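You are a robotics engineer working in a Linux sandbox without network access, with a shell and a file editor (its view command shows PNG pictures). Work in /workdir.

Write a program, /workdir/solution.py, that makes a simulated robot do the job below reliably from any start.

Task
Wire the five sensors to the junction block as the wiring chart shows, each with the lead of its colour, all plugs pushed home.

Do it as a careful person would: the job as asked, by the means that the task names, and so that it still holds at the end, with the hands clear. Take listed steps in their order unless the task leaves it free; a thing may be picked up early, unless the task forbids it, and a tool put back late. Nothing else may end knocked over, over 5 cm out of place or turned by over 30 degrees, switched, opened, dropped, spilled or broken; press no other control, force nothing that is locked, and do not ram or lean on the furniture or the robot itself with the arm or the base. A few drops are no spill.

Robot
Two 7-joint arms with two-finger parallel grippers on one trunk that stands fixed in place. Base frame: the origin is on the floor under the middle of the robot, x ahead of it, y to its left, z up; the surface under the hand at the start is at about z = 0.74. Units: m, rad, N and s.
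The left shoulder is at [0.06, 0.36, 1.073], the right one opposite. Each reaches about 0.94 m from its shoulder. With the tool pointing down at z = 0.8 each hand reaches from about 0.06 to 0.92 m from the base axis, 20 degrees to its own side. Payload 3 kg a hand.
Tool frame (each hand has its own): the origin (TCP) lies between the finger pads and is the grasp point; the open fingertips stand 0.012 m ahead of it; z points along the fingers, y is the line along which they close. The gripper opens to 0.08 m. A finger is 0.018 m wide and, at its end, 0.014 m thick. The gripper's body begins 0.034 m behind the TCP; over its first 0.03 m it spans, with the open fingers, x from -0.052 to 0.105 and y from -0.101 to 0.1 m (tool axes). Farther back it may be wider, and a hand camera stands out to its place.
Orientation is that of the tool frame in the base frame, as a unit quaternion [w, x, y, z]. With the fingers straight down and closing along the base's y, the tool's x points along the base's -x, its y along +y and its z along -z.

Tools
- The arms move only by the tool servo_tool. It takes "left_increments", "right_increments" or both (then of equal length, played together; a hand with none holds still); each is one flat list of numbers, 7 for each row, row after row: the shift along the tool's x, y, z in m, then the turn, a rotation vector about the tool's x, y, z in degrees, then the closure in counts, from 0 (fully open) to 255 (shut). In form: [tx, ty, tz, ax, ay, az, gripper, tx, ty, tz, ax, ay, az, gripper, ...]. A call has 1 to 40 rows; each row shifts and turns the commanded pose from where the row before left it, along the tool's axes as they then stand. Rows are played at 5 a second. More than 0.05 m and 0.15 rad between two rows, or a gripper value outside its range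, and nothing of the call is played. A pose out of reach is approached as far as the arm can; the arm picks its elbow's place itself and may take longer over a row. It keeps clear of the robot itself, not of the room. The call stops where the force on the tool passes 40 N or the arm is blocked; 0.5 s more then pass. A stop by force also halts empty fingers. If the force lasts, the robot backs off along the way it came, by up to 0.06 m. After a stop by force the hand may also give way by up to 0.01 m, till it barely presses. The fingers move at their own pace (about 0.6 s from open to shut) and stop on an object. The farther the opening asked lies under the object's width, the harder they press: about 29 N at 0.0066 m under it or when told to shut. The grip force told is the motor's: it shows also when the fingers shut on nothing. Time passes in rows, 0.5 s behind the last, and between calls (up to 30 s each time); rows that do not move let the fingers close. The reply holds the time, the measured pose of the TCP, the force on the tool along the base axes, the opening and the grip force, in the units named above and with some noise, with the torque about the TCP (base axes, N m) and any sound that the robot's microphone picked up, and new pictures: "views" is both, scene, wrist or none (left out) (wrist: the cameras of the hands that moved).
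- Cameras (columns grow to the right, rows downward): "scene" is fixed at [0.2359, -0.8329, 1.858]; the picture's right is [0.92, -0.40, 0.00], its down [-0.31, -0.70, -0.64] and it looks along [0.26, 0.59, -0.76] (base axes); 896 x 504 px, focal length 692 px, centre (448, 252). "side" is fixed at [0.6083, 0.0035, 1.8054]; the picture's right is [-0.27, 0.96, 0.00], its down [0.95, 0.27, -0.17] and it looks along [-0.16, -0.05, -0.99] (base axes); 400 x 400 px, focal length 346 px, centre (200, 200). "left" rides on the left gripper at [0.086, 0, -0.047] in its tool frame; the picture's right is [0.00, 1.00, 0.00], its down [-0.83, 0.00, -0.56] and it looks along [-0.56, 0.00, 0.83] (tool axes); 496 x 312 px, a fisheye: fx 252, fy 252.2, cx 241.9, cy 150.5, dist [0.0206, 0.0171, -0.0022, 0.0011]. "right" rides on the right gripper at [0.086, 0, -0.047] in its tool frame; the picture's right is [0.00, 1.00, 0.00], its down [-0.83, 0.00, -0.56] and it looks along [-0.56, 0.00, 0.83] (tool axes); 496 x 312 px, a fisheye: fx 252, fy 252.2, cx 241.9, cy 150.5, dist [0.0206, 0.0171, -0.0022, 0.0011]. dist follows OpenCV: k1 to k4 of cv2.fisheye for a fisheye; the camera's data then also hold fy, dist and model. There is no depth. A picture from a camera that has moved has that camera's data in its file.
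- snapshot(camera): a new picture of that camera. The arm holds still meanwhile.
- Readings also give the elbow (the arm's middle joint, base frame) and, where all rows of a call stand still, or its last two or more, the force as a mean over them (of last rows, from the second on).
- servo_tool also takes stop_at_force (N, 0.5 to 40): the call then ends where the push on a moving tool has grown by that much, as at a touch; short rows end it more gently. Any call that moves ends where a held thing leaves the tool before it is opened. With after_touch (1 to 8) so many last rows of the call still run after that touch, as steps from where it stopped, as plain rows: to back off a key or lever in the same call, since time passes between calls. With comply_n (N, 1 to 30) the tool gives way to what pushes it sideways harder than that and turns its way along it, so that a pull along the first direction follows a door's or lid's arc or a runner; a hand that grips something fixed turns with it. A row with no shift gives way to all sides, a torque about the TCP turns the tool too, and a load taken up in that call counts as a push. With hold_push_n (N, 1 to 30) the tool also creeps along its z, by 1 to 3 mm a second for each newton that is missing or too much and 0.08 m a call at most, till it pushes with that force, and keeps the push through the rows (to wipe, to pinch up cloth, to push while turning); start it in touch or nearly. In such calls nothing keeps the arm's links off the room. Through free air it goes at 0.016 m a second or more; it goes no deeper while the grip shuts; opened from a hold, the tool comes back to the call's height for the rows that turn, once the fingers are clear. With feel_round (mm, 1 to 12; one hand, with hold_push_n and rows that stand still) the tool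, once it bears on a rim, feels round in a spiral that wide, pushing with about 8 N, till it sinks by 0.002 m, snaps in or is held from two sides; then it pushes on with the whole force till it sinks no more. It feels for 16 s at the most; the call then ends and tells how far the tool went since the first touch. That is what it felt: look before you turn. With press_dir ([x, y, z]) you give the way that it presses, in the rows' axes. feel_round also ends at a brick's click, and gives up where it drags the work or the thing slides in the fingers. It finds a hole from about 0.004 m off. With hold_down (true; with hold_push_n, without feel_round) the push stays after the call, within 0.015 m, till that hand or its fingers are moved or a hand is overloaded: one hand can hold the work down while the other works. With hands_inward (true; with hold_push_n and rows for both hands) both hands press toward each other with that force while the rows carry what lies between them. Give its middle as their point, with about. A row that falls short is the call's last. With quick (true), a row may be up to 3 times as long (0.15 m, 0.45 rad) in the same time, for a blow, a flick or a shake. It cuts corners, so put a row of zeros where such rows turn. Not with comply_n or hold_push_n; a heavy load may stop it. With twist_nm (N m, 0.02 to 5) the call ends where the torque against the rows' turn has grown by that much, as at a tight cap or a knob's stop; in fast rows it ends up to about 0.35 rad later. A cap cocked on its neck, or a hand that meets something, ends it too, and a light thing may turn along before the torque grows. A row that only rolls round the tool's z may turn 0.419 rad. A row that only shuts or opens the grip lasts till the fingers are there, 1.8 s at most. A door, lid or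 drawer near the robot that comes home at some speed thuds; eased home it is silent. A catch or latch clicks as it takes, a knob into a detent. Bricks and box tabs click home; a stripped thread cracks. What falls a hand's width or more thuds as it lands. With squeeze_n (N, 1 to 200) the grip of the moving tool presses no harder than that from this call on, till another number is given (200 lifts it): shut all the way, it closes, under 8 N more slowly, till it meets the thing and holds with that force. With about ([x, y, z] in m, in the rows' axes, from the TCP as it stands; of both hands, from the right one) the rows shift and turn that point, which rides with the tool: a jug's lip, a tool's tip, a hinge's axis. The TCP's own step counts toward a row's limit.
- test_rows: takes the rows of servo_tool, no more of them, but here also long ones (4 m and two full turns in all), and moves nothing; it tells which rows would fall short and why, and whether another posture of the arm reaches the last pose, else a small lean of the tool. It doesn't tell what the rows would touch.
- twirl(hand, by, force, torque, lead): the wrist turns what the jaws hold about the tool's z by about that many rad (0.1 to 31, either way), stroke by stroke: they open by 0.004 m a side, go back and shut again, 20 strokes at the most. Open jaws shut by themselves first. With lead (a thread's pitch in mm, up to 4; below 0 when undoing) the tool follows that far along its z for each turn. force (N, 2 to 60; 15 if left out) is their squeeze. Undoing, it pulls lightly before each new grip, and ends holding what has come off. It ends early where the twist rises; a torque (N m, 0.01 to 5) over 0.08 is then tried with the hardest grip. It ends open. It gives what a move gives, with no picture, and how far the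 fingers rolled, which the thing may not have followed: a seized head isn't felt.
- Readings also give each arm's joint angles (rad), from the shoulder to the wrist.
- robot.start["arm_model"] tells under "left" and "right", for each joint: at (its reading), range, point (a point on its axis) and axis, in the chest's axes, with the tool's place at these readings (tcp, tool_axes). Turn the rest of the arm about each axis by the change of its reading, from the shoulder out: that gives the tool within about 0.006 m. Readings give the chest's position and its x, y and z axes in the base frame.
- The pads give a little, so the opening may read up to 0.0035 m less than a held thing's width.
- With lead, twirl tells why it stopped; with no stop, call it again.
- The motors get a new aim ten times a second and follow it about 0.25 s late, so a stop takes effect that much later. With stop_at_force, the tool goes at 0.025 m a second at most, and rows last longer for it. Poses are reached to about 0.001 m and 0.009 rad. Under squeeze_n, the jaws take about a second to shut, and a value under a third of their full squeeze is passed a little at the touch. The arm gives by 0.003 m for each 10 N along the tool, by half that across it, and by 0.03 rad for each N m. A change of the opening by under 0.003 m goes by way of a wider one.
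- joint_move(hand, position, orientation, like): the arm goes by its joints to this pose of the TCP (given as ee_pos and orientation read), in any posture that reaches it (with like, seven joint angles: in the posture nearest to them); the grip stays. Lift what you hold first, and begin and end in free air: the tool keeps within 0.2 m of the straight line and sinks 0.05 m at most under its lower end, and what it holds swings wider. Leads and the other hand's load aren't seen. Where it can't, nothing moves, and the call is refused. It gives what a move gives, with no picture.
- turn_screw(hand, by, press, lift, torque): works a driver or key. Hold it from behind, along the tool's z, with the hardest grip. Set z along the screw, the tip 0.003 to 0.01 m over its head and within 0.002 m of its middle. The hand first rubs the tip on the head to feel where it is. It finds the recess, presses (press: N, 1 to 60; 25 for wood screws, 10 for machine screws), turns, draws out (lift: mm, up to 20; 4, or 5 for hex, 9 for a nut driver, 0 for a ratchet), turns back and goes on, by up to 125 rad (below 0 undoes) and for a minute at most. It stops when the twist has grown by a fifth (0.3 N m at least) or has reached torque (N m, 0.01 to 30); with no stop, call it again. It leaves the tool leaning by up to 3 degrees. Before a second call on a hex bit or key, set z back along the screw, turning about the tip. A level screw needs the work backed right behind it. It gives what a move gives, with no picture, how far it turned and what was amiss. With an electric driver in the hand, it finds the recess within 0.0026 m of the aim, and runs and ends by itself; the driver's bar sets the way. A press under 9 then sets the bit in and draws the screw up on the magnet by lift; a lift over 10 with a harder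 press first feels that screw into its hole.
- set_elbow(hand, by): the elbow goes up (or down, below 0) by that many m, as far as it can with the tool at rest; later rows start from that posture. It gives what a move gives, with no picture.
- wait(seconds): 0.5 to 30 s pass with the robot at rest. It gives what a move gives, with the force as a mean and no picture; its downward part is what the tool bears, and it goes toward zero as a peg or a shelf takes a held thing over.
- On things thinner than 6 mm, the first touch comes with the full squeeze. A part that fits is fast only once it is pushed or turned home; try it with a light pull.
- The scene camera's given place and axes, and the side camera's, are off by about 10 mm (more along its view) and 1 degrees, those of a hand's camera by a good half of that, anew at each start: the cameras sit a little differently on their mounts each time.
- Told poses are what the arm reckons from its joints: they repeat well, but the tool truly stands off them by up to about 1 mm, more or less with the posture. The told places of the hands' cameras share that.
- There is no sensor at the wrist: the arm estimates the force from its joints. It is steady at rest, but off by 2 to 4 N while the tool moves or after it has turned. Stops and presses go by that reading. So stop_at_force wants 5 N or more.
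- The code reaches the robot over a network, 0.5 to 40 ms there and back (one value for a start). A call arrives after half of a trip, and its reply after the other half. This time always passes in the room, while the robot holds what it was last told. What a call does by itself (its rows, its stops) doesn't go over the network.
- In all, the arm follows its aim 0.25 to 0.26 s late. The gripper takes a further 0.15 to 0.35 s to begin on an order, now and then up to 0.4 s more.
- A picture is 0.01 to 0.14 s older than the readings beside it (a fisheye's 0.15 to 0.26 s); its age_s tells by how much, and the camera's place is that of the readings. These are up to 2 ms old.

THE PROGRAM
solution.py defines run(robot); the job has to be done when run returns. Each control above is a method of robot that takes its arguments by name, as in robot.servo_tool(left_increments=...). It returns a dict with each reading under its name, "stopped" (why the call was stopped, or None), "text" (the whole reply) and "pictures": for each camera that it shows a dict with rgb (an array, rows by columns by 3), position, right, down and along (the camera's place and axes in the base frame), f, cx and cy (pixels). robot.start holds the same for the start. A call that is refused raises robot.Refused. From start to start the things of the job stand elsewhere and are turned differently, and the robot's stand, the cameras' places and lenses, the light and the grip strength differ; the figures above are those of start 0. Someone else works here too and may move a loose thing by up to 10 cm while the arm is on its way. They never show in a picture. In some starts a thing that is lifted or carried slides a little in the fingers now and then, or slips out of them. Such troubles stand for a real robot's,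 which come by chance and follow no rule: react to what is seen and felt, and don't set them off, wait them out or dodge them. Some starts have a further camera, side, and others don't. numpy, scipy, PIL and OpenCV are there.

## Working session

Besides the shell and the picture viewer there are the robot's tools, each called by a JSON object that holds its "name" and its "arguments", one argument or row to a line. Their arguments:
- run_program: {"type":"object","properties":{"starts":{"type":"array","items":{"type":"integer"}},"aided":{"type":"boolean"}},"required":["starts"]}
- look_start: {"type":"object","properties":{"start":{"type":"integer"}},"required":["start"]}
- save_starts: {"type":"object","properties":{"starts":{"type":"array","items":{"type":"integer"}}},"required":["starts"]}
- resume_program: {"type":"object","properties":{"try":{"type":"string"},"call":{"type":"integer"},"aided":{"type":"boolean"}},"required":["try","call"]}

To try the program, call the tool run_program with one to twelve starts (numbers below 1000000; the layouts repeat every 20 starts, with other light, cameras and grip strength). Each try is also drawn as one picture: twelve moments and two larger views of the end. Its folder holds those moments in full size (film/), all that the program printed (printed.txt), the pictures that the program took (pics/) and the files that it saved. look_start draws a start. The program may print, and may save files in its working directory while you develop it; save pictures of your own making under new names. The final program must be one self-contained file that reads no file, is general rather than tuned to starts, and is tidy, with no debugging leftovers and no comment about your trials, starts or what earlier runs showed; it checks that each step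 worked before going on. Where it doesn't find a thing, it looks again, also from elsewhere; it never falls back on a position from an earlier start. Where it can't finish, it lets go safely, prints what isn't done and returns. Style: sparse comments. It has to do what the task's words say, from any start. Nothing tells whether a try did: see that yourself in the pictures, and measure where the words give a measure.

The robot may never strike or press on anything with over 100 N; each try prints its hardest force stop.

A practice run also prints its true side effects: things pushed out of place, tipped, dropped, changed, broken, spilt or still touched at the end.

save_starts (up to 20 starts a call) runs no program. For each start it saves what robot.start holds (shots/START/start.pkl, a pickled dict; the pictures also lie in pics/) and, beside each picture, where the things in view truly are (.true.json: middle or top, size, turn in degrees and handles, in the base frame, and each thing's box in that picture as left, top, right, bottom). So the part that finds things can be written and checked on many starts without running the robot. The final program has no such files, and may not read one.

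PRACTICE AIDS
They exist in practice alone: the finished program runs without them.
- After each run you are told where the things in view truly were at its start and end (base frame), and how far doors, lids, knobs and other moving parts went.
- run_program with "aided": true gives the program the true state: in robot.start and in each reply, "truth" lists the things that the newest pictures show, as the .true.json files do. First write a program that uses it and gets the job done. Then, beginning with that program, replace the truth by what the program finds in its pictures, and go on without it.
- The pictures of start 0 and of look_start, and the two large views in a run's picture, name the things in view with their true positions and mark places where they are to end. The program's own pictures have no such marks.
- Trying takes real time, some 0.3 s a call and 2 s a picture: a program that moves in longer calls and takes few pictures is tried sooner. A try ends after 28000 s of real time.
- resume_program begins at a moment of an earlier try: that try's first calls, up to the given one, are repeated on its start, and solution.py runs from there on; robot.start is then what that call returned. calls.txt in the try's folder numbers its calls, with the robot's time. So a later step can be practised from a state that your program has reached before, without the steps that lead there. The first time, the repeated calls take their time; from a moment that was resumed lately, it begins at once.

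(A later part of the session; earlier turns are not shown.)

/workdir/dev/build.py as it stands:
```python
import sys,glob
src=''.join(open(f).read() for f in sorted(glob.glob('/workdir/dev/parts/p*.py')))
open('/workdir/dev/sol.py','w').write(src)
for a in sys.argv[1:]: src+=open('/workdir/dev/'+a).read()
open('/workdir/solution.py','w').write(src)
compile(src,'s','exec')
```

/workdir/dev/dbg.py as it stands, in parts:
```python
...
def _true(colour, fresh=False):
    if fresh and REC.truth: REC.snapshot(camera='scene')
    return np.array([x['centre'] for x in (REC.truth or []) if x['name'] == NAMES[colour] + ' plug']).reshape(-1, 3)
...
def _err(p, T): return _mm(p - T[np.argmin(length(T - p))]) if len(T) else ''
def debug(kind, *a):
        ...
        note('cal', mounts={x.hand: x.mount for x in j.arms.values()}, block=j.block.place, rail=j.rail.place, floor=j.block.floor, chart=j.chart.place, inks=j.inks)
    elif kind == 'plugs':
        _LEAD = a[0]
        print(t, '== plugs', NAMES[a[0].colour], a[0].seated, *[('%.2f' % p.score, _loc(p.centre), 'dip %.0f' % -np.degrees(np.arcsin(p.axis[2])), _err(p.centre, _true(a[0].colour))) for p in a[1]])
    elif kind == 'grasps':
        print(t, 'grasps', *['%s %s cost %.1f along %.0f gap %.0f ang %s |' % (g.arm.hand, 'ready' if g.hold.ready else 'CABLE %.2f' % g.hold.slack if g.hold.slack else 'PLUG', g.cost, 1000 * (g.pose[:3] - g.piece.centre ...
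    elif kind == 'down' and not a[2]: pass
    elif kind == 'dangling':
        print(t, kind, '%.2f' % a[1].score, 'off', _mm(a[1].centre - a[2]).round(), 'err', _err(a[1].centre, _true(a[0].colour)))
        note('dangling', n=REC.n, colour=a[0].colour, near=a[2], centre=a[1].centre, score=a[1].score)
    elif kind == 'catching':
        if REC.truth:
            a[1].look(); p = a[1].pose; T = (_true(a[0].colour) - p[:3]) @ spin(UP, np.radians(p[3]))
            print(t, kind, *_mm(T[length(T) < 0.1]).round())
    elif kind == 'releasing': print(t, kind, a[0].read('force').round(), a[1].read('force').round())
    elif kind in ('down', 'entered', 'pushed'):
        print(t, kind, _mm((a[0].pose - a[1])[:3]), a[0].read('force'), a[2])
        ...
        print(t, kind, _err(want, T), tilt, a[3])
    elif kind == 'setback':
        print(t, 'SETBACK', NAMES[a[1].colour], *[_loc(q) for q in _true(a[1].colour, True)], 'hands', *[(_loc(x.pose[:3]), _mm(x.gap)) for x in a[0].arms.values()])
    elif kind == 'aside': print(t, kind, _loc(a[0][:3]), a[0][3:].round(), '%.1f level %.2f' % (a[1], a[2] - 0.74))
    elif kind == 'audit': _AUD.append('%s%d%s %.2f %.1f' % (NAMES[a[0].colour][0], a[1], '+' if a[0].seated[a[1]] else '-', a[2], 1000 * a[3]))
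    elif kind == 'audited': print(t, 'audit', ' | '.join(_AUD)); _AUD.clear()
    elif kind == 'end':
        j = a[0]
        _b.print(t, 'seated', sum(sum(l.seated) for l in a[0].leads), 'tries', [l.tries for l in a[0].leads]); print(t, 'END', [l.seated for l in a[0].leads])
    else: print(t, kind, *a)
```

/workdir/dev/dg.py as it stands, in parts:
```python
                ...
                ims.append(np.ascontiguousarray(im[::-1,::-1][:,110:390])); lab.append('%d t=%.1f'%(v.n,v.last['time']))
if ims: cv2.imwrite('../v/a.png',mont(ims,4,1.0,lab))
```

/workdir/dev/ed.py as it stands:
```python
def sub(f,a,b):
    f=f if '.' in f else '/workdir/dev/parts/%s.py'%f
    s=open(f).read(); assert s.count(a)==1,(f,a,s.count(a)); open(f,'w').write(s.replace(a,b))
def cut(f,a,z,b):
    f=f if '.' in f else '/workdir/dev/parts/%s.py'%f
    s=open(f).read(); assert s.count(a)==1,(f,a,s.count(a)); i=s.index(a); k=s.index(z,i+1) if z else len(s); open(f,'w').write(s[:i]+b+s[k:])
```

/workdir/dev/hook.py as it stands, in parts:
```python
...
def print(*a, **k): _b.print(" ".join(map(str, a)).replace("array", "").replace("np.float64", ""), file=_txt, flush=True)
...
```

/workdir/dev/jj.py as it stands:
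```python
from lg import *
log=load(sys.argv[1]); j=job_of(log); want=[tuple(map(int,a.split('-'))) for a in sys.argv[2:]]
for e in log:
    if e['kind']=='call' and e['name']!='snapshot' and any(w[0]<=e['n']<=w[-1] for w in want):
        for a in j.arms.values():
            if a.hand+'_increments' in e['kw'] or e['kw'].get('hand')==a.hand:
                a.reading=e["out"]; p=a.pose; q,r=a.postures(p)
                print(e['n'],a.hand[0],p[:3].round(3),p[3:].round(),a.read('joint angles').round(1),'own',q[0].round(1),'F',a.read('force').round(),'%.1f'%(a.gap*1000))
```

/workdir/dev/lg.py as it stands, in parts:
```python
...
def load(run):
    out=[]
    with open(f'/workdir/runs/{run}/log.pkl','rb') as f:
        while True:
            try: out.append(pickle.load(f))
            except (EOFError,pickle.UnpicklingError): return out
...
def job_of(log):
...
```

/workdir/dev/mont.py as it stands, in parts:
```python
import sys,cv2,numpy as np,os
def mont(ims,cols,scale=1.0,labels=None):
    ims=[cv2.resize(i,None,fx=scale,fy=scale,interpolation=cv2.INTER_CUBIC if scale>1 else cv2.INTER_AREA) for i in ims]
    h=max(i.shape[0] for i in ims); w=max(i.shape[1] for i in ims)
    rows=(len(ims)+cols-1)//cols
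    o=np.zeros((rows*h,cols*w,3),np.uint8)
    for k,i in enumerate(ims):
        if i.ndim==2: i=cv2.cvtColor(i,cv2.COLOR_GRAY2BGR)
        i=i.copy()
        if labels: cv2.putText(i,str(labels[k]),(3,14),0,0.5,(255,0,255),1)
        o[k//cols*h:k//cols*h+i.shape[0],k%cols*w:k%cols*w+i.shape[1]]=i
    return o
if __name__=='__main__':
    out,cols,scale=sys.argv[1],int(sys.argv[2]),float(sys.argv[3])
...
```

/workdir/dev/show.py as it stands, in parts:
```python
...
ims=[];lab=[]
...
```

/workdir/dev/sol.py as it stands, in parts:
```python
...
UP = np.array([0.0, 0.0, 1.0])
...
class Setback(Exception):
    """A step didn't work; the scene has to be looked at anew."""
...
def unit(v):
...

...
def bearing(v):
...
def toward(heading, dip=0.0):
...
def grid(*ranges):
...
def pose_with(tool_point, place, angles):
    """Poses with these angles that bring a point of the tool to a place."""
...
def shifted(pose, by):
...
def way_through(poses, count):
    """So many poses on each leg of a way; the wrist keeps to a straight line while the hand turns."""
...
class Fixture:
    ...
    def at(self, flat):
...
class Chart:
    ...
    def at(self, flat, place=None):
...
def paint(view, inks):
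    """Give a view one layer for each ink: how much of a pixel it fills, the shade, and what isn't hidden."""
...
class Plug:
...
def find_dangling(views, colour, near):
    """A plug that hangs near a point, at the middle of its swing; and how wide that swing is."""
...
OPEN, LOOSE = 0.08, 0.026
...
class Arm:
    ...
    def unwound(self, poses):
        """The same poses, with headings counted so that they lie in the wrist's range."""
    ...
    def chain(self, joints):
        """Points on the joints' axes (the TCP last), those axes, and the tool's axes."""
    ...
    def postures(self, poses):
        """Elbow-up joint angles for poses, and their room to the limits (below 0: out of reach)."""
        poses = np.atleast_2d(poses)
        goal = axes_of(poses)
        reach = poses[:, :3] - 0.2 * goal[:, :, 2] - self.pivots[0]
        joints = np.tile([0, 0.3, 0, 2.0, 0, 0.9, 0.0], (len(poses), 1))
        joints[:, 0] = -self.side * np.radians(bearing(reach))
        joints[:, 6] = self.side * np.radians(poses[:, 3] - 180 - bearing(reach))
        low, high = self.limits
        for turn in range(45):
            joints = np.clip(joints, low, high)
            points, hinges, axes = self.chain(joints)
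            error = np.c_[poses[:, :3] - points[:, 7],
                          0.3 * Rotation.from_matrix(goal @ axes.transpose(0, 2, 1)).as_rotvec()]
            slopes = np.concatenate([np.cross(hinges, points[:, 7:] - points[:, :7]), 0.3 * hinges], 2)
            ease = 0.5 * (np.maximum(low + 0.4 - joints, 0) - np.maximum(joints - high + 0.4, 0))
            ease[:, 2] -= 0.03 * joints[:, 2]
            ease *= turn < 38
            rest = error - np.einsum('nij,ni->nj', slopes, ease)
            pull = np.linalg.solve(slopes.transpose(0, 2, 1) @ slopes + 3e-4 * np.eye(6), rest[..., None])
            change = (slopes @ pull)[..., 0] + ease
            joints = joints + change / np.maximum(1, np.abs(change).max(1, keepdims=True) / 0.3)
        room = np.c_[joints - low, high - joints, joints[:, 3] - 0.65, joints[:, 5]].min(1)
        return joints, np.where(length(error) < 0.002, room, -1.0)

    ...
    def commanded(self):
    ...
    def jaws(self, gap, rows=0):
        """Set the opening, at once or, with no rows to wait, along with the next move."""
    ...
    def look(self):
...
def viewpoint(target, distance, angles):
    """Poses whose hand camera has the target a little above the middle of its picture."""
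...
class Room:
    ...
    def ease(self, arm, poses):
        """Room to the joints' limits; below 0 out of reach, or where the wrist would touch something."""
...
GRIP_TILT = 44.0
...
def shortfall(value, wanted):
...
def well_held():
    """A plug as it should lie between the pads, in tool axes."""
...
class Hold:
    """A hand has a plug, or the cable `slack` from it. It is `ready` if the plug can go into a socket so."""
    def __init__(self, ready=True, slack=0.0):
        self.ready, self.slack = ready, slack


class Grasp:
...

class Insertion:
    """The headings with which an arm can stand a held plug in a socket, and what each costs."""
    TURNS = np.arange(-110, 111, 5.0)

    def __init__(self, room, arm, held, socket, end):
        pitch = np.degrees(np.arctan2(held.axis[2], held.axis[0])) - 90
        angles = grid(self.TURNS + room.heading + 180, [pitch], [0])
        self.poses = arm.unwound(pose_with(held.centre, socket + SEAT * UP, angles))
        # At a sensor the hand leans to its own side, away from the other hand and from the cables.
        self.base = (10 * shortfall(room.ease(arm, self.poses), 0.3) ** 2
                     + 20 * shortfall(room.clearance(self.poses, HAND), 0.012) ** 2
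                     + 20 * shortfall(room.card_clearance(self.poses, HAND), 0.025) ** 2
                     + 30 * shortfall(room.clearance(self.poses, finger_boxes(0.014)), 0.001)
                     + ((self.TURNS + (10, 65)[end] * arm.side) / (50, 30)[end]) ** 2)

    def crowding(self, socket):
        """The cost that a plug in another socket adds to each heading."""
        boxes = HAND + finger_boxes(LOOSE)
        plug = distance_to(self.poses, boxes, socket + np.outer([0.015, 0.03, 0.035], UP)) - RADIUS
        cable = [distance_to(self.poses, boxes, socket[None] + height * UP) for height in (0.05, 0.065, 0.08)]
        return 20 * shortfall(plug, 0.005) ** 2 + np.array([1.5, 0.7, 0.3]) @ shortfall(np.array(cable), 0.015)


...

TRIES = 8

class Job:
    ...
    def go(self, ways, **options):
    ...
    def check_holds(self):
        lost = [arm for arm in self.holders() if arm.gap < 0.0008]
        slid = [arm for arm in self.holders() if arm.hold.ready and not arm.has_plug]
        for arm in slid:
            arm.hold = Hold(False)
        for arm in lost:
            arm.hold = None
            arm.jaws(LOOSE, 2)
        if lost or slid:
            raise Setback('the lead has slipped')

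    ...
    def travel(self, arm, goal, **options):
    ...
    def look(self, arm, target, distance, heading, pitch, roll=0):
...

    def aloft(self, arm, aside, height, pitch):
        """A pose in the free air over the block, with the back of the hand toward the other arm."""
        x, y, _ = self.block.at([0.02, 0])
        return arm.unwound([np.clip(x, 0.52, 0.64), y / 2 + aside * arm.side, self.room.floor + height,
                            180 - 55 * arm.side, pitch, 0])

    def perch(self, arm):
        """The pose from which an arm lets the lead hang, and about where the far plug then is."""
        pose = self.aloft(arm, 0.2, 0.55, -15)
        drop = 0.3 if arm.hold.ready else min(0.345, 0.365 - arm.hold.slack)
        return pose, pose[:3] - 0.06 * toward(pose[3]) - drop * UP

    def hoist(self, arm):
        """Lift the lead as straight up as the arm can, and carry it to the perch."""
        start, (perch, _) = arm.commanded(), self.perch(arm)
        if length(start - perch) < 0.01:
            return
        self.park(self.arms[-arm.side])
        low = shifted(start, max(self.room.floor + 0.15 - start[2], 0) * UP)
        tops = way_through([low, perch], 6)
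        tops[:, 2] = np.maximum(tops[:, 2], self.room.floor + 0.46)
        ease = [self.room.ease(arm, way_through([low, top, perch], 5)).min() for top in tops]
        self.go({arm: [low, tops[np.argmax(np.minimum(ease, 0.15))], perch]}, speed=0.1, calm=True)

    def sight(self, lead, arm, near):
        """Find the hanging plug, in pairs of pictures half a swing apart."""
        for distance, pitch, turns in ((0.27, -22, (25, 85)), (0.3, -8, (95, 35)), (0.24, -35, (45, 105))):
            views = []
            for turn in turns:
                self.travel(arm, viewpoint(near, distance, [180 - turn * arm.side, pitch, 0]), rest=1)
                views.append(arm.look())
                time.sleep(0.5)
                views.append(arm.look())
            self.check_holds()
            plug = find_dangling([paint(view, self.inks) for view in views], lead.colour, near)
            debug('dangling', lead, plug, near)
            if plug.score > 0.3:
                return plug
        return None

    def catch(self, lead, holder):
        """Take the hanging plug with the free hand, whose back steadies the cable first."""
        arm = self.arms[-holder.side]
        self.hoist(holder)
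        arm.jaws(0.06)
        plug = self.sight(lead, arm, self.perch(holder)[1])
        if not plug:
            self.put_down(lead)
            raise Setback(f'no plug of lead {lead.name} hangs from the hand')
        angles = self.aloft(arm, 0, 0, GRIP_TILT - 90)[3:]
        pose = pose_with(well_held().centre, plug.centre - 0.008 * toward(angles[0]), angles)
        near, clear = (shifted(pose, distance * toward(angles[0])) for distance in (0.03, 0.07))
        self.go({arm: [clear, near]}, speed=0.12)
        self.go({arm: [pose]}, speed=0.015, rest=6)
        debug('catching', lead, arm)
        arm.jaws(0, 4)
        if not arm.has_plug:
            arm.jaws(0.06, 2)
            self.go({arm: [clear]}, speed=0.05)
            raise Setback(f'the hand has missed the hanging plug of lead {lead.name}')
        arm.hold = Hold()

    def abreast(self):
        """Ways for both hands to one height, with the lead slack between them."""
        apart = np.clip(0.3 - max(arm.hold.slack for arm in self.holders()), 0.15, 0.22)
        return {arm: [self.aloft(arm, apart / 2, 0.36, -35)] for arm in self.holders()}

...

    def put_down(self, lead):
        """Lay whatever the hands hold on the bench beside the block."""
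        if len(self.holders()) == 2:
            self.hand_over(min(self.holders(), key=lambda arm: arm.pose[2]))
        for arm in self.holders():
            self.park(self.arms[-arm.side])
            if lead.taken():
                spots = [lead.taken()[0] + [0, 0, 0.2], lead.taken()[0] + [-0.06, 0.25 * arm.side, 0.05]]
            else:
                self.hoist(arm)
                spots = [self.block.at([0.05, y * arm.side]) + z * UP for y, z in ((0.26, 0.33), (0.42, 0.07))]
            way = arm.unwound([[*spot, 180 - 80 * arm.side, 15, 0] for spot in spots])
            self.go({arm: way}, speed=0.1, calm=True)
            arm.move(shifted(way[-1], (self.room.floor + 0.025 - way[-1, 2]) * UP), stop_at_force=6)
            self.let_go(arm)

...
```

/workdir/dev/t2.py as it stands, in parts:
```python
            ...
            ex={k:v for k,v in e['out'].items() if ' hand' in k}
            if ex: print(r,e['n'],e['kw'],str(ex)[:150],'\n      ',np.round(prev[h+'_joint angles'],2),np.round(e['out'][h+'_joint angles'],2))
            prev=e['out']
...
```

```bash
cd /workdir/dev; cat > e.py <<'EOF'
from ed import *
sub('p6','''        self.ready, self.slack = ready, slack
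''','''        self.ready, self.slack = ready, slack
        self.turns = 0
''')
sub('p6','class Insertion:','''def catching_pose(room, arm, plug):
    """The pose in which to take a hanging plug, and its cost.

    The back of the hand must stay clear of the cable, so a slanting plug is taken from the side.
    """
    held, turns = well_held(), np.arange(-10, 116, 5.0)
    headings = 180 - turns * arm.side
    slant = np.degrees(np.arcsin(toward(headings) @ plug.axis))
    pitches = GRIP_TILT - 90 + np.minimum(slant + 6, 0)
    rolls = np.degrees(np.arctan2(toward(headings + 90) @ plug.axis, -plug.axis[2]))
    poses = arm.unwound(pose_with(held.centre, plug.centre + 0.002 * toward(headings), np.c_[headings, pitches, rolls]))
    cost = (np.maximum(slant / 5 + 0.4, 0) ** 2 + ((pitches + 90 - GRIP_TILT) / 10) ** 2 + ((turns - 60) / 60) ** 2
            + 4 * shortfall(room.ease(arm, poses), 0.25) ** 2)
    return poses[np.argmin(cost)], cost.min()


class Insertion:''')
sub('p7','''    def aloft(self, arm, aside, height, pitch):''','''    def aloft(self, arm, aside, height, pitch, turn=55):''')
sub('p7','180 - 55 * arm.side, pitch, 0])','180 - turn * arm.side, pitch, 0])')
sub('p7','pose = self.aloft(arm, 0.2, 0.55, -15)','pose = self.aloft(arm, 0.2, 0.56, -15, (55, 5, 100)[arm.hold.turns % 3])')
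sub('p7','drop = 0.3 if arm.hold.ready else min(0.345, 0.365 - arm.hold.slack)','drop = 0.31 if arm.hold.ready else min(0.345, 0.37 - arm.hold.slack)')
cut('p7','        tops = way_through([low, perch], 6)','        ease = [self','''        tops = [shifted(top, max(self.room.floor + height - top[2], 0) * UP)
                for top in way_through([low, perch], 5) for height in (0.54, 0.46)]
''')
cut('p7','    def sight(self','    def abreast','''    def sight(self, lead, arm, near):
        """The hanging plug and its swing, from pairs of pictures half a swing apart."""
        arm.jaws(OPEN)
        for distance, pitch, turns in 2 * ((0.28, -20, (105, 50)), (0.3, -8, (30, 90)), (0.26, -32, (115, 65))):
            views = []
            for turn in turns:
                self.travel(arm, viewpoint(near, distance, [180 - turn * arm.side, pitch, 0]), rest=1)
                views.append(arm.look())
                time.sleep(0.5)
                views.append(arm.look())
            self.check_holds()
            plug, swing = find_dangling([paint(view, self.inks) for view in views], lead.colour, near)
            debug('dangling', lead, plug, near, swing)
            if plug.score > 0.42:
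                return plug, swing
        self.put_down(lead)
        raise Setback(f'no plug of lead {lead.name} hangs from the hand')

    def catch(self, lead, holder):
        """Take the hanging plug with the free hand; a swinging lead is stilled by its cable first."""
        arm = self.arms[-holder.side]
        for attempt in range(6):
            self.hoist(holder)
            plug, swing = self.sight(lead, arm, self.perch(holder)[1])
            still = swing < 0.004 + 0.001 * attempt
            pose, cost = catching_pose(self.room, arm, plug if still else Plug(plug.at(-0.04), -UP))
            debug('catch', arm.hand[0], pose[3:].round(), '%.1f' % cost)
            if still and cost > 3 + attempt:
                holder.hold.turns += 1
                continue
            self.go({arm: [shifted(pose, distance * toward(pose[3])) for distance in (0.08, 0.03)]}, speed=0.12)
            self.go({arm: [pose]}, speed=0.02, rest=4)
            debug('catching', lead, arm)
            arm.jaws(0, 4)
            if still and arm.has_plug:
                arm.hold = Hold()
                return
            self.release(arm)
        raise Setback(f'the hand keeps missing the hanging plug of lead {lead.name}')

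    def release(self, arm):
        pose, arm.hold = arm.commanded(), None
        arm.jaws(0.02, 6)
        arm.jaws(OPEN, 1)
        self.go({arm: [shifted(pose, 0.07 * toward(pose[3]))]}, speed=0.04)

''')
cut('p7','''        arm.hold = None
        arm.jaws(LOOSE, 8)''','    def put_down','''        self.release(arm)

''')
sub('p7','TRIES = 8','TRIES = 10')
sub('p4','joints[:, 3] - 0.65, joints[:, 5]].min(1)','joints[:, 3] - 0.65,\n                     np.maximum(joints[:, 5] + 0.1, 0.1)].min(1)')
sub('dbg.py',"""'err', _err(a[1].centre, _true(a[0].colour)))""","""'sw %.0f tilt %.0f@%.0f' % (1000 * a[3], np.degrees(np.arccos(-a[1].axis[2])), bearing(a[1].axis) % 360))""")
sub('dbg.py',"print(t, 'END', [l.seated for l in a[0].leads])","print(t, 'END', sum(sum(l.seated) for l in a[0].leads), t)")
EOF
python3 e.py; python3 build.py hook.py dbg.py; python3 o.py 015_start0 345 385 1
```

```text
015_start0  ; sightings 0.49/0 0.52/0 0.69/0 0.64/0
345 dang 0.59 off [23 4 -11] err [0.3 -1.2 3.1] ; c [-15 -2 -12] ; held 0.50 a-6 u9 t44 ; ins L [70 -46] 2.4 ; hover [0.3 -0.5 1] [0] ; pushed [0.7 2.3 1] [0.6 -1.7 0.9] ; NOTIN ; @362 SETBACK green [76 -139 200] [175 54 180] hands ([71 -147 217] (12.2)) ([178 62 185] (12.7)) ; held 0.49 a-6 u9 t47 ; ins L [70 -43] 2.3 ; hover [0 -0.4 0.5] [0] ; snap ; pushed [0.3 0.3 -1.3] [0 -1.3 1.4] ; held 0.60 a-12 u14 t47 ; ins R [140 -43] 1.0
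```

{"name": "run_program", "arguments": {
  "starts": [0,3,5],
  "aided": true
}}

```text
start 0: the program crashed; ended at 419 s after 269 calls; force stops 0; side effects: sw black lead a is still touched; picture: runs/016_start0/film.png
truly, at the start (base frame, m): yellow lead middle [0.555, -0.387, 0.743]; yellow plug middle [0.563, -0.273, 0.747], turned 161.0 degrees; yellow plug middle [0.609, -0.286, 0.747], turned -14.0 degrees; orange lead middle [0.451, 0.145, 0.743]; orange plug middle [0.38, 0.063, 0.747], turned 156.0 degrees; orange plug middle [0.422, 0.03, 0.747], turned 151.0 degrees; green lead middle [0.785, 0.236, 0.743]; green plug middle [0.719, 0.142, 0.747], turned 153.0 degrees; green plug middle [0.763, 0.123, 0.747], turned 143.0 degrees; purple lead middle [0.385, -0.298, 0.743]; purple plug middle [0.424, -0.191, 0.747], turned 145.0 degrees; purple plug middle [0.465, -0.216, 0.747], turned -30.0 degrees; black lead middle [0.45, 0.242, 0.745]; black plug middle [0.386, 0.146, 0.747], turned 159.0 degrees; black plug middle [0.441, 0.127, 0.747], turned 172.0 degrees; wiring chart middle [0.848, -0.131, 0.873], turned -88.0 degrees
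truly, at the end (base frame, m): yellow lead middle [0.559, -0.389, 0.743]; yellow plug middle [0.592, -0.284, 0.747], turned -24.0 degrees; yellow plug middle [0.61, -0.287, 0.747], turned 147.0 degrees; orange lead middle [0.45, 0.144, 0.743]; orange plug middle [0.378, 0.06, 0.747], turned 153.0 degrees; orange plug middle [0.422, 0.03, 0.747], turned 134.0 degrees; green lead middle [0.785, 0.236, 0.743]; green plug middle [0.719, 0.142, 0.747], turned 153.0 degrees; green plug middle [0.763, 0.123, 0.747], turned 143.0 degrees; purple lead middle [0.583, -0.091, 0.889]; purple plug middle [0.533, -0.026, 0.788], turned 17.0 degrees; purple plug middle [0.662, -0.11, 0.813], turned 119.0 degrees; black lead middle [0.641, -0.125, 0.958]; black plug middle [0.52, -0.169, 0.99], turned 167.0 degrees; black plug middle [0.662, -0.171, 0.814], turned -146.0 degrees; wiring chart middle [0.848, -0.131, 0.873], turned -88.0 degrees
Traceback (most recent call last):
  File "solution.py", line 1665, in run
    _run(REC)
    ~~~~^^^^^
  File "solution.py", line 1635, in run
    Job(robot).work()
    ~~~~~~~~~~~~~~~^^
  File "solution.py", line 1626, in work
    self.wire(lead)
    ~~~~~~~~~^^^^^^
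  File "solution.py", line 1607, in wire
    self.put_down(lead)
    ~~~~~~~~~~~~~^^^^^^
  File "solution.py", line 1472, in put_down
    self.go({arm: way}, speed=0.1, calm=True)
    ~~~~~~~^^^^^^^^^^^^^^^^^^^^^^^^^^^^^^^^^^
  File "solution.py", line 1145, in go
    raise Setback(f'a move ended early: {stop}')
<run_path>.Setback: a move ended early: an arm fell short

start 3: the program ran to its end; ended at 1035 s after 551 calls; force stops 0; side effects: none; picture: runs/016_start3/film.png
truly, at the start (base frame, m): yellow lead middle [0.779, -0.275, 0.743]; yellow plug middle [0.708, -0.185, 0.747], turned -156.0 degrees; yellow plug middle [0.751, -0.164, 0.747], turned 29.0 degrees; orange lead middle [0.515, 0.422, 0.743]; orange plug middle [0.547, 0.312, 0.747], turned -155.0 degrees; orange plug middle [0.585, 0.334, 0.747], turned 27.0 degrees; green lead middle [0.688, 0.353, 0.744]; green plug middle [0.715, 0.244, 0.747], turned 24.0 degrees; green plug middle [0.755, 0.259, 0.747], turned 24.0 degrees; purple lead middle [0.58, -0.244, 0.743]; purple plug middle [0.559, -0.132, 0.747], turned 176.0 degrees; purple plug middle [0.607, -0.133, 0.747], turned 1.0 degrees; black lead middle [0.628, 0.335, 0.744]; black plug middle [0.579, 0.231, 0.747], turned -15.0 degrees; black plug middle [0.626, 0.221, 0.747], turned -15.0 degrees
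truly, at the end (base frame, m): yellow lead middle [0.699, 0.096, 0.831]; yellow plug middle [0.582, 0.122, 0.787], turned -11.0 degrees; yellow plug middle [0.762, 0.17, 0.813], turned -100.0 degrees; orange lead middle [0.671, 0.066, 0.868]; orange plug middle [0.632, 0.122, 0.787], turned 125.0 degrees; orange plug middle [0.761, 0.11, 0.814], turned -88.0 degrees; green lead middle [0.676, -0.005, 0.88]; green plug middle [0.582, 0.026, 0.788], turned -56.0 degrees; green plug middle [0.762, 0.05, 0.813], turned -44.0 degrees; purple lead middle [0.676, -0.023, 0.843]; purple plug middle [0.762, -0.01, 0.813], turned -146.0 degrees; purple plug middle [0.632, 0.074, 0.787], turned 85.0 degrees; black lead middle [0.733, -0.005, 0.829]; black plug middle [0.632, -0.022, 0.787], turned -159.0 degrees; black plug middle [0.762, -0.07, 0.814], turned -86.0 degrees
550 t=1031 seated 10 tries [0, 0, 0, 0, 0]

start 5: the program ran to its end; ended at 1048 s after 395 calls; force stops 0; side effects: none; picture: runs/016_start5/film.png
truly, at the start (base frame, m): yellow lead middle [0.722, -0.421, 0.743]; yellow plug middle [0.718, -0.306, 0.747], turned 167.0 degrees; yellow plug middle [0.765, -0.315, 0.747], turned -8.0 degrees; orange lead middle [0.542, 0.163, 0.743]; orange plug middle [0.564, 0.051, 0.747], turned -161.0 degrees; orange plug middle [0.608, 0.07, 0.747], turned 26.0 degrees; green lead middle [0.731, 0.218, 0.743]; green plug middle [0.763, 0.108, 0.747], turned 29.0 degrees; green plug middle [0.805, 0.131, 0.747], turned -159.0 degrees; purple lead middle [0.642, -0.456, 0.743]; purple plug middle [0.589, -0.355, 0.747], turned -167.0 degrees; purple plug middle [0.635, -0.342, 0.747], turned 17.0 degrees; black lead middle [0.724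, 0.152, 0.746]; black plug middle [0.691, 0.046, 0.747], turned -12.0 degrees; black plug middle [0.738, 0.036, 0.747], turned -11.0 degrees
truly, at the end (base frame, m): yellow lead middle [0.712, -0.403, 0.747]; yellow plug middle [0.729, -0.524, 0.747], turned -5.0 degrees; yellow plug middle [0.808, -0.317, 0.748], turned 153.0 degrees; orange lead middle [0.578, -0.383, 0.757]; orange plug middle [0.45, -0.353, 0.729], turned 119.0 degrees; orange plug middle [0.604, -0.497, 0.747], turned -118.0 degrees; green lead middle [0.732, -0.374, 0.757]; green plug middle [0.607, -0.303, 0.747], turned 90.0 degrees; green plug middle [0.701, -0.517, 0.753], turned -165.0 degrees; purple lead middle [0.67, -0.307, 0.749]; purple plug middle [0.784, -0.367, 0.748], turned -115.0 degrees; purple plug middle [0.76, -0.273, 0.749], turned -140.0 degrees; black lead middle [0.558, 0.01, 0.763]; black plug middle [0.586, -0.076, 0.747], turned -21.0 degrees; black plug middle [0.663, -0.023, 0.779], turned 89.0 degrees
394 t=1043 seated 0 tries [10, 10, 10, 10, 10]
```

```bash
cd /workdir/dev; python3 o.py 016_start0 | cut -c1-700; python3 o.py 016_start3 | cut -c1-400;  python3 o.py 016_start5 0 150 | cut -c1-900
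```

```text
016_start0  ; survey 0.08 0.56 0.96 0.98 at 0.51 -0.05
48 == purple (0.68 [-83 -141 6] 0) (0.68 [-42 -166 7] 0) ; L ready 2.0 a-7 g30 [58 0 44]
63 dang 0.42 off [5 -19 20] sw 36 tilt 11@59 ; catch r [240 -46 0] 0.2 ; c [-3 9 -72]
76 dang 0.74 off [11 -9 -4] sw 0 tilt 4@51 ; catch r [250 -46 1] 0.0 ; c [-11 0 -8] ; held 0.57 a-9 u10 t49 ; ins R [245 -41] 0.0 ; snap ; held 0.41 a-3 u9 t46 ; ins L [200 -44] 0.4 ; snap
117 == black (0.74 [-66 176 7] 1) (0.71 [-122 195 6] 0) ; L CABLE 0.04 6.9 a1 g18 [249 0 25]
131 dang 0.80 off [-6 7 -3] sw 19 tilt 7@84 ; catch r [245 -46 0] 0.2 ; c [-10 -7 -48]
144 dang 0.90 off [-6 7 -4] sw 0 tilt 3@120 ; catch r [250 -46 -2] 0.0 ; c [-9 -1 -8] ; swap
158 dang 0.82 off [-7 9 4] sw 2 tilt 27@206 ; catch l [110 -46 27] 0.0 ; c [-9 3 -5] ; held 0.59 a-8 u8 t47 ; ins R [245 -43] 0.0 ; snap ; held 0.59 a-6 u9 t40 ; ins L [190 -50] 0.7 ; left SHORT joint 1 at its end ; short by 0.007 m and 0.052 rad) ; EARLY ; @185 ; held 0.60 a-6 u9 t39 ; ins L [190 -51] 1.1 ; left SHORT joint 1 at its end ; short by 0.016 m and 0.105 rad) ; EARLY ; @194 ; held 0.59 a-6 u9 t40 ; ins L [190 -50] 0.3 ; left SHORT joint 1 at its end ; short by 0.005 m and 0.035 rad) ; EARLY ; @203 ; held 0.57 a-6 u10 t41 ; ins L [190 -49] 0.2 ; left SHORT joint 1 at its end ; short by 0.005 m and 0.035 rad) ; EARLY ; @212 ; held 0.57 a-6 u9 t40 ; ins L [190 -50] 0.3 ; left SHORT 
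016_start3  ; survey 0.08 0.52 0.97 0.98 at 0.61 0.05
47 == purple (0.64 [0 -183 6] 0) (0.64 [-48 -182 6] 0) ; R PLUG 4.0 a-3 g30 [88 0 0]
61 dang 0.40 off [25 39 36] sw 36 tilt 14@73
67 dang 0.54 off [19 17 4] sw 25 tilt 1@288 ; catch l [120 -46 0] 0.2 ; c [-24 4 -54]
80 dang 0.74 off [22 7 -0] sw 0 tilt 3@287 ; catch l [115 -46 0] 0.0 ; c [-12 1 -10] ; swap
94 dang 0.74 off [-2 -6 -0] sw 0 tilt 8@159 ; catch r [255 -46 -8] 0.1 ; c [-12 -1 -10] ; held 0.55 a-12 u12 t49 ; ins L [115 -41] 0.0 ; snap ; held 0.60 a-11 u12 t45 ; ins R [170 -45] 0.2 ; snap
136 == black (0.71 [19 171 6] 0) (0.68 [-29 181 6] 0) ; L ready 0.0 a-7 g30 [253 0 44]
150 dang 0.76 off [-6 1 -8] sw 12 tilt 6@169 ; catch r [240 -46 0] 0.2 ; c [-14 2 -50]
163 dang 0.85 off [6 -10 -8] sw 1 tilt 5@203 ; catch r [280 -46 -5] 0.8 ; c [-11 -3 -11] ; held 0.60 a-10 u12 t44 ; ins R [245 -46] 0.0 ; snap ; held 0.46 a-7 u9 t43 ; ins L [200 -47] 0.4 ; snap
205 == green (0.65 [110 121 6] 0) (0.63 [133 208 6] 1) ; L CABLE 0.04 6.0 a1 g18 [-8 0 0]
219 dang 0.65 off [-8 14 -1] sw 14 tilt 3@169 ; catch r [240 -46 0] 0.2 ; c [-15 -3 -57]
232 dang 0.73 off [-8 18 -6] sw 0 tilt 4@148 ; catch r [250 -46 -4] 0.1 ; c [-12 1 -12] ; swap
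246 dang 0.75 off [-5 9 2] sw 0 tilt 19@174 ; catch l [80 -46 19] 0.5 ; c [-12 2 -12] ; held 0.52 a-11 u11 t47 ; ins L [120 -43] 0.1 ; snap ; held 0.58 a-11 u11 t45 ; ins R [160 -45] 0.4 ; snap
288 == orange (0.66 [-23 283 6] 0) (0.66 [-60 262 6] 0) ; L ready 0.0 a-7 g30 [294 0 44]
302 dang 0.51 off [10 7 3] sw 37 tilt 6@119 ; catch r [240 -46 0] 0.2 ; c [-28 6 -49]
315 dang 0.73 off [21 10 2] sw 2 tilt 4@103 ; catch r [240 -46 -2] 0.0 ; c [-14 0 -10] ; held 0.46 a-6 u9 t44 ; ins L [115 -46] 0.0 ; snap ; held 0.58 a-11 u13 t48 ; ins R [155 -42] 0.5 ; snap ; pop ; pop
356 == yellow (0.62 [144 -215 6] 0) (0.54 [101 -236 6] 0) ; R ready 0.1 a-7 g30 [117 0 44]
370 dang 0.51 off [-3 18 18] sw 28 tilt 11@150 ; catch l [120 -46 0] 0.2 ; c [-13 -2 -73]
383 dang 0.74 off [8 13 -8] sw 0 tilt 4@148 ; catch l [85 -46 4] 0.9 ; c [-10 0 -8] ; held 0.49 a-8 u10 t44 ; ins L [115 -46] 0.0 ; snap ; held 0.48 a-7 u9 t44 ; ins R [170 -46] 0.2 ; snap
436 audit y0+ 0.68 -1.5 | y1+ 0.68 0.5 | o0+ 0.11 7.5 | o1+ 0.12 8.5 | g0+ 0.61 -1.0 | g1+ 0.60 -1.0 | p0+ 0.65 -0.5 | p1+ 0.68 -1.0 | b0+ 0.56 1.0 | b1+ 0.64 -0.5
443 == orange [F_ F_] (0.64 [-68 -85 7] -2) (0.60 [-8 -26 37] 0) ; R CABLE 0.08 8.4 a0 g18 [290 0 0]
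457 dang 0.68 off [-11 -7 4] sw 9 tilt 12@230 ; catch l [120 -46 0] 0.2 ; c [-18 11 -49]
470 dang 0.72 off [-12 -9 2] sw 2 tilt 12@234 ; catch l [120 -46 11] 0.0 ; c [-12 2 -7] ; swap
484 dang 0.65 off [-13 -10 7] sw 9 tilt 28@138 ; catch r [240 -46 0] 0.2 ; c [-12 -18 -42]
497 dang 0.69 off [-14 -11 6] sw 1 tilt 21@136 ; catch r [240 -46 -21] 0.0 ; c [-10 -1 -7] ; held 0.53 a-7 u9 t49 ; ins R [185 -41] 4.5 ; snap ; held 0.51 a-8 u11 t49 ; ins L [95 -41] 2.3 ; snap
550 audit y0+ 0.69 0.0 | y1+ 0.66 -0.5 | o0+ 0.61 -0.5 | o1+ 0.71 0.0 | g0+ 0.68 0.5 | g1+ 0.60 0.0 | p0+ 0.61 0.0 | p1+ 0.63 -1.0 | b0+ 0.59 1.0 | b1+ 0.60 -0.5 ; END 10 550 t=1031
016_start5  ; survey 0.10 0.56 0.94 0.98 at 0.66 -0.10
46 == purple (0.68 [-68 -255 6] 0) (0.67 [-21 -242 6] 0) ; R ready 2.0 a-11 g30 [105 0 44] ; left SHORT the arm is stretched; short by 0.01 m and 0.017 rad) ; left SHORT the arm is stretched; short by 0.01 m and 0.017 rad) ; EARLY ; @57 ; left SHORT the arm is stretched; short by 0.01 m and 0.017 rad) ; left SHORT the arm is stretched; short by 0.01 m and 0.017 rad) ; EARLY ; @61 ; left SHORT the arm is stretched; short by 0.009 m and 0.017 rad) ; left SHORT the arm is stretched; short by 0.01 m and 0.017 rad) ; EARLY ; @65 ; left SHORT the arm is stretched; short by 0.009 m and 0.017 rad) ; left SHORT the arm is stretched; short by 0.01 m and 0.017 rad) ; EARLY ; @69 ; left SHORT the arm is stretched; short by 0.01 m and 0.017 rad) ; left SHORT the arm is stretched; short by 0.011 m and 0.017 rad) ; EARLY ; @73 ; left SHORT the arm is stretched; short by 0.009 m and 0.017 rad) ; left SH
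106 == orange (0.65 [-50 169 7] 1) (0.65 [-94 150 7] 0) ; R ready 2.0 a-7 g30 [293 0 43] ; TOUCHr ; down [0.5 -3 -2.1] [0.3 0.6 -0.5] TOUCHr ; left SHORT the arm is stretched; short by 0.011 m and 0.017 rad) ; left SHORT the arm is stretched; short by 0.01 m and 0.017 rad) ; EARLY ; @119 ; left SHORT the arm is stretched; short by 0.005 m and 0.017 rad) ; left SHORT the arm is stretched; short by 0.01 m and 0.017 rad) ; EARLY ; @123 ; left SHORT the arm is stretched; short by 0.01 m and 0.017 rad) ; left SHORT the arm is stretched; short by 0.011 m and 0.017 rad) ; EARLY ; @127 ; left SHORT the arm is stretched; short by 0.005 m and 0.017 rad) ; left SHORT the arm is stretched; short by 0.011 m and 0.017 rad) ; EARLY ; @131 ; left SHORT the arm is stretched; short by 0.004 m and 0.0 rad) ; left SHORT the arm is stretched; short by 0.011 m and 0.017 rad) ; EARLY ; @135 ; left SHORT the ar
```

```bash
cd /workdir/dev; grep -n "pop\|snap" ../runs/016_start3/out.txt | sed -n 7,10p; python3 jj.py 016_start3 332-352 | cut -c1-130; python3 show.py 016_start3 324 337 338 340 341 352;  python3 jj.py 016_start0 118-184 | grep " l " | cut -c1-130 | awk 'NR%2==1'
```

```text
91:   [331 t=633] heard: snap
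96:   [346 t=656] heard: snap
100:   [351 t=667] heard: pop
101:   [353 t=669] heard: pop
332 l [0.758 0.118 0.82 ] [115. -46.  -0.] [-0.3  1.   0.7  1.7  0.7  0.2 -1.7] own [-0.1  0.9  0.5  1.7  1.   0.3 -1.9] F [-0. -2
333 l [0.759 0.12  0.819] [115. -46.  -0.] [-0.3  1.   0.7  1.7  0.7  0.2 -1.7] own [-0.1  0.9  0.5  1.7  1.   0.3 -1.9] F [-1. -1
334 l [0.734 0.171 0.926] [115. -46.  -0.] [-0.5  0.7  0.8  1.9  0.7  0.4 -1.7] own [-0.1  0.5  0.3  1.9  1.1  0.5 -1.9] F [-1. -2
335 r [0.612 0.11  1.   ] [195. -10. -32.] [0.1 0.6 0.7 1.8 0.2 0.6 0.2] own [ 0.5  0.5  0.1  1.7  0.6  0.6 -0. ] F [-2. -2.  3.] 
335 l [0.679 0.211 1.065] [180.  18.  45.] [-0.4  0.5  0.5  1.5  0.5  1.5 -0.2] own [-0.1  0.5  0.1  1.5  0.7  1.6 -0.3] F [ 2. -3
336 r [0.612 0.11  1.   ] [195. -10. -32.] [0.1 0.5 0.7 1.8 0.2 0.6 0.2] own [ 0.5  0.5  0.1  1.7  0.6  0.6 -0. ] F [-2. -1.  4.] 
339 r [0.612 0.111 1.   ] [162. -11. -24.] [ 0.5  0.4  0.2  1.8 -0.1  0.4  1.1] own [0.7 0.4 0.  1.8 0.1 0.4 1. ] F [-2. -2.  2.] 
342 r [0.573 0.151 0.91 ] [155. -43.  -0.] [ 1.1  0.7 -0.3  1.6 -0.8  0.9  1.9] own [ 1.3  0.8 -0.5  1.6 -0.5  0.8  1.8] F [-0. -2
343 r [0.622 0.129 0.831] [155. -42.  -0.] [ 1.1  0.9 -0.3  1.5 -0.8  0.7  1.9] own [ 1.3  1.  -0.6  1.5 -0.5  0.6  1.7] F [-0. -1
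344 r [0.622 0.129 0.813] [155. -42.  -0.] [ 1.1  0.9 -0.3  1.5 -0.8  0.7  1.9] own [ 1.3  1.  -0.6  1.5 -0.4  0.6  1.7] F [-0.  0
346 r [0.621 0.128 0.798] [155. -44.   0.] [ 1.1  1.  -0.3  1.5 -0.8  0.7  1.9] own [ 1.3  1.1 -0.6  1.5 -0.4  0.6  1.7] F [-1. -0
347 r [0.621 0.128 0.799] [155. -42.  -0.] [ 1.1  1.  -0.3  1.5 -0.8  0.7  1.9] own [ 1.3  1.  -0.6  1.5 -0.4  0.6  1.7] F [-0.  1
348 r [0.621 0.128 0.799] [155. -42.   0.] [ 1.1  1.  -0.3  1.5 -0.8  0.7  1.9] own [ 1.3  1.  -0.6  1.5 -0.4  0.6  1.7] F [-0.  1
349 r [0.572 0.15  0.909] [155. -42.   0.] [ 1.1  0.7 -0.3  1.6 -0.7  0.9  1.9] own [ 1.3  0.8 -0.5  1.6 -0.5  0.8  1.8] F [-0. -0
350 l [0.329 0.64  1.079] [180.  -0.   0.] [-0.8 -0.5  0.   2.5  0.   1.1 -0.8] own [-0.8 -0.5  0.   2.5  0.   1.1 -0.8] F [ 0. -4
351 r [ 0.726 -0.097  0.934] [140.   0.  17.] [ 0.5  0.9 -0.1  1.  -0.1  1.5  1.1] own [ 0.4  0.9 -0.   1.  -0.1  1.5  1.1] F [-3.
118 l [0.4   0.182 0.796] [249.  25.  -0.] [ 2.5 -0.4 -2.2  2.7  0.4  0.2  1.1] own [0.2 0.2 0.2 2.7 1.  0.5 0.6] F [-3.  1.  4.] 
121 l [0.399 0.183 0.756] [249.  25.  -0.] [ 2.6 -0.5 -2.3  2.7  0.3  0.1  1.1] own [0.1 0.4 0.3 2.6 1.1 0.4 0.5] F [ 0. -2.  2.] 
123 l [0.4   0.183 0.796] [249.  25.  -0.] [ 2.5 -0.4 -2.2  2.7  0.4  0.2  1.1] own [0.2 0.2 0.2 2.7 1.  0.5 0.6] F [ 0. -2.  0.] 
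125 l [0.529 0.173 1.3  ] [125. -15.  -0.] [ 1.7 -0.6 -0.9  1.8 -0.5  1.4 -0.2] own [ 0.3 -0.3  0.   1.9  0.2  1.4 -0.7] F [ 1. -2
150 l [ 0.553 -0.164  1.049] [125. -46.  -0.] [ 2.9 -0.8 -2.   1.9 -1.4  0.4  0.8] own [ 0.6  0.3  0.3  2.   0.4  0.  -0.6] F [ 4.
152 l [ 0.513 -0.106  1.05 ] [125. -46.  -0.] [ 2.6 -0.6 -1.8  2.1 -1.5  0.3  0.8] own [ 0.6  0.2  0.3  2.2  1.  -0.  -1. ] F [ 3.
156 l [ 0.487 -0.087  1.156] [130. -20.   0.] [ 2.5 -0.6 -1.4  1.9 -0.7  1.   0.4] own [ 0.8 -0.   0.   2.   0.   0.8 -0.1] F [ 3.
160 l [ 0.555 -0.157  1.   ] [110. -46.  27.] [ 2.7 -1.2 -1.8  1.9 -0.8  0.4  0. ] own [ 0.5  0.4  0.2  1.8  1.2  0.6 -1.2] F [ 3.
163 l [ 0.579 -0.072  1.064] [180.  18.  45.] [ 2.6 -1.1 -1.7  1.7 -0.3  1.   0.7] own [ 0.4  0.4  0.1  1.7  0.9  1.2 -0. ] F [-0.
178 l [ 0.512 -0.17   0.997] [165. -10.  32.] [ 2.9 -0.9 -1.9  1.9 -0.8  0.6  1. ] own [0.7 0.4 0.1 1.9 0.7 0.5 0.1] F [ 2. -2. -3
182 l [ 0.513 -0.169  0.997] [196. -10.  24.] [ 2.9 -1.3 -1.5  1.8 -1.6  1.2  1.9] own [0.9 0.4 0.  2.  0.  0.4 1.2] F [ 1. -2. -2
```

View /workdir/v/a.png

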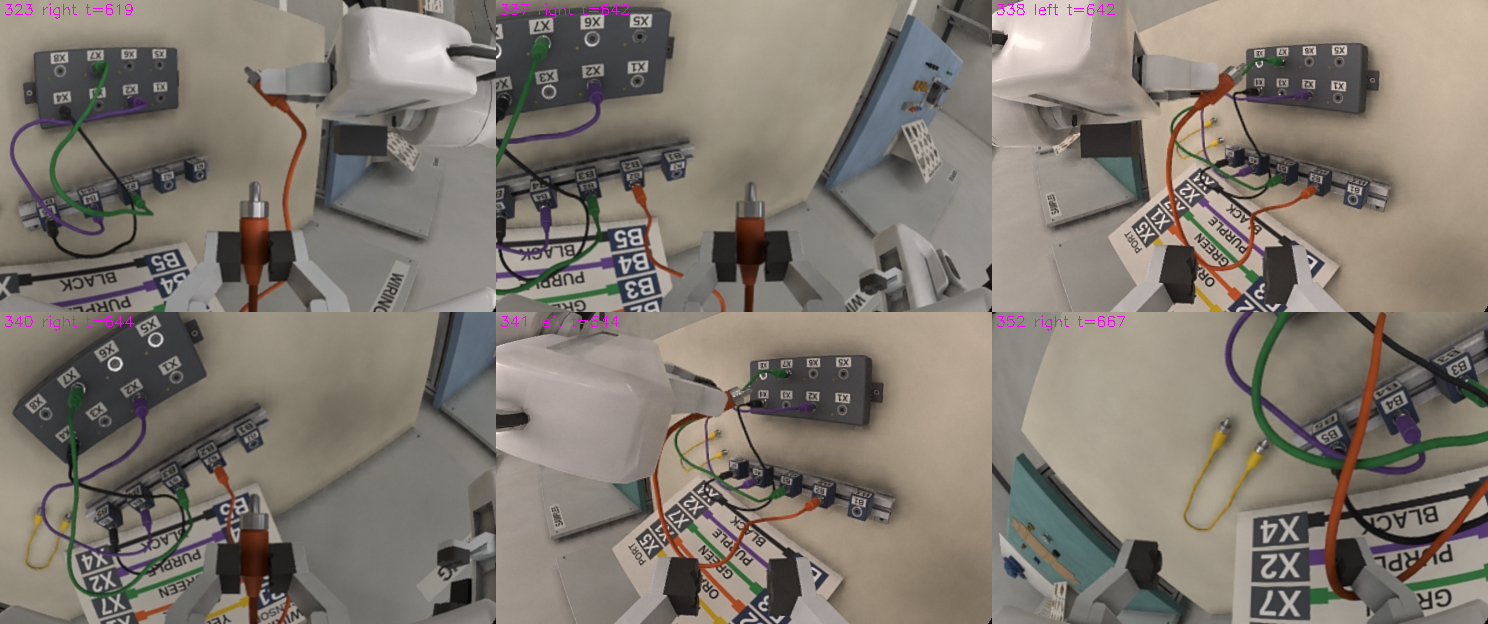

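```bash
cd /workdir/dev; cat > t.py <<'EOF'
from lg import *
import matplotlib; matplotlib.use('Agg'); import matplotlib.pyplot as plt
fig,ax=plt.subplots(4,1,figsize=(14,9))
log=load('016_start3'); j=job_of(log)
for k,a in enumerate(j.arms.values()):
    E=[e for e in log if e['kind']=='call' and a.hand+'_joint angles' in e['out']]
    q=np.array([e['out'][a.hand+'_joint angles'] for e in E]); n=[e['n'] for e in E]
    P=a.chain(q)[0]; s,el,w=P[:,1],P[:,3],P[:,5]; d=unit(w-s); o=unit(np.cross(UP,d))*a.side; u=np.cross(d,o)*a.side
    sw=np.arctan2(((el-s)*o).sum(1),((el-s)*u).sum(1))
    ax[2*k].plot(n,q[:,:3]); ax[2*k].plot(n,sw*3,'k'); ax[2*k+1].plot(n,q[:,3:]); ax[2*k].grid(); ax[2*k+1].grid(); ax[2*k].set_ylabel(a.hand)
plt.tight_layout(); plt.savefig('../v/a.png',dpi=80)
EOF
python3 t.py 2>&1 | tail -1
```

```text
ModuleNotFoundError: No module named 'matplotlib'
```

```bash
cd /workdir/dev; cat > pj.py <<'EOF'
from lg import *
log=load(sys.argv[1]); j=job_of(log); im=np.full((800,1300,3),255,np.uint8); N=max(e.get('n',0) for e in log)
def plot(r,n,y,c): cv2.polylines(im,[np.c_[np.array(n)*1290/N,r*200+100-y*30].astype(np.int32)],False,c,1,cv2.LINE_AA)
for r in range(4):
    for v in range(-3,4): plot(r,[0,N],np.array([v,v]),(220,220,220) if v else (120,120,120))
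for n in range(0,N,50): cv2.putText(im,str(n),(int(n*1290/N),405),0,0.4,(0,0,0))
for k,a in enumerate(j.arms.values()):
    E=[e for e in log if e['kind']=='call' and a.hand+'_joint angles' in e['out']]
    q=np.array([e['out'][a.hand+'_joint angles'] for e in E]); n=[e['n'] for e in E]
    P=a.chain(q)[0]; s,el,w=P[:,1],P[:,3],P[:,5]; d=unit(w-s); o=unit(np.cross(UP,d))*a.side; u=np.cross(d,o)*a.side
    sw=np.arctan2(((el-s)*o).sum(1),((el-s)*u).sum(1))
    for i,c in enumerate([(0,0,255),(0,160,0),(255,0,0)]): plot(2*k,n,q[:,i],c); plot(2*k+1,n,q[:,4+i],c)
    plot(2*k,n,sw*3,(0,0,0)); plot(2*k+1,n,q[:,3],(0,0,0))
cv2.imwrite('../v/a.png',im)
EOF
python3 pj.py 016_start3
```

```text
(no output)
```

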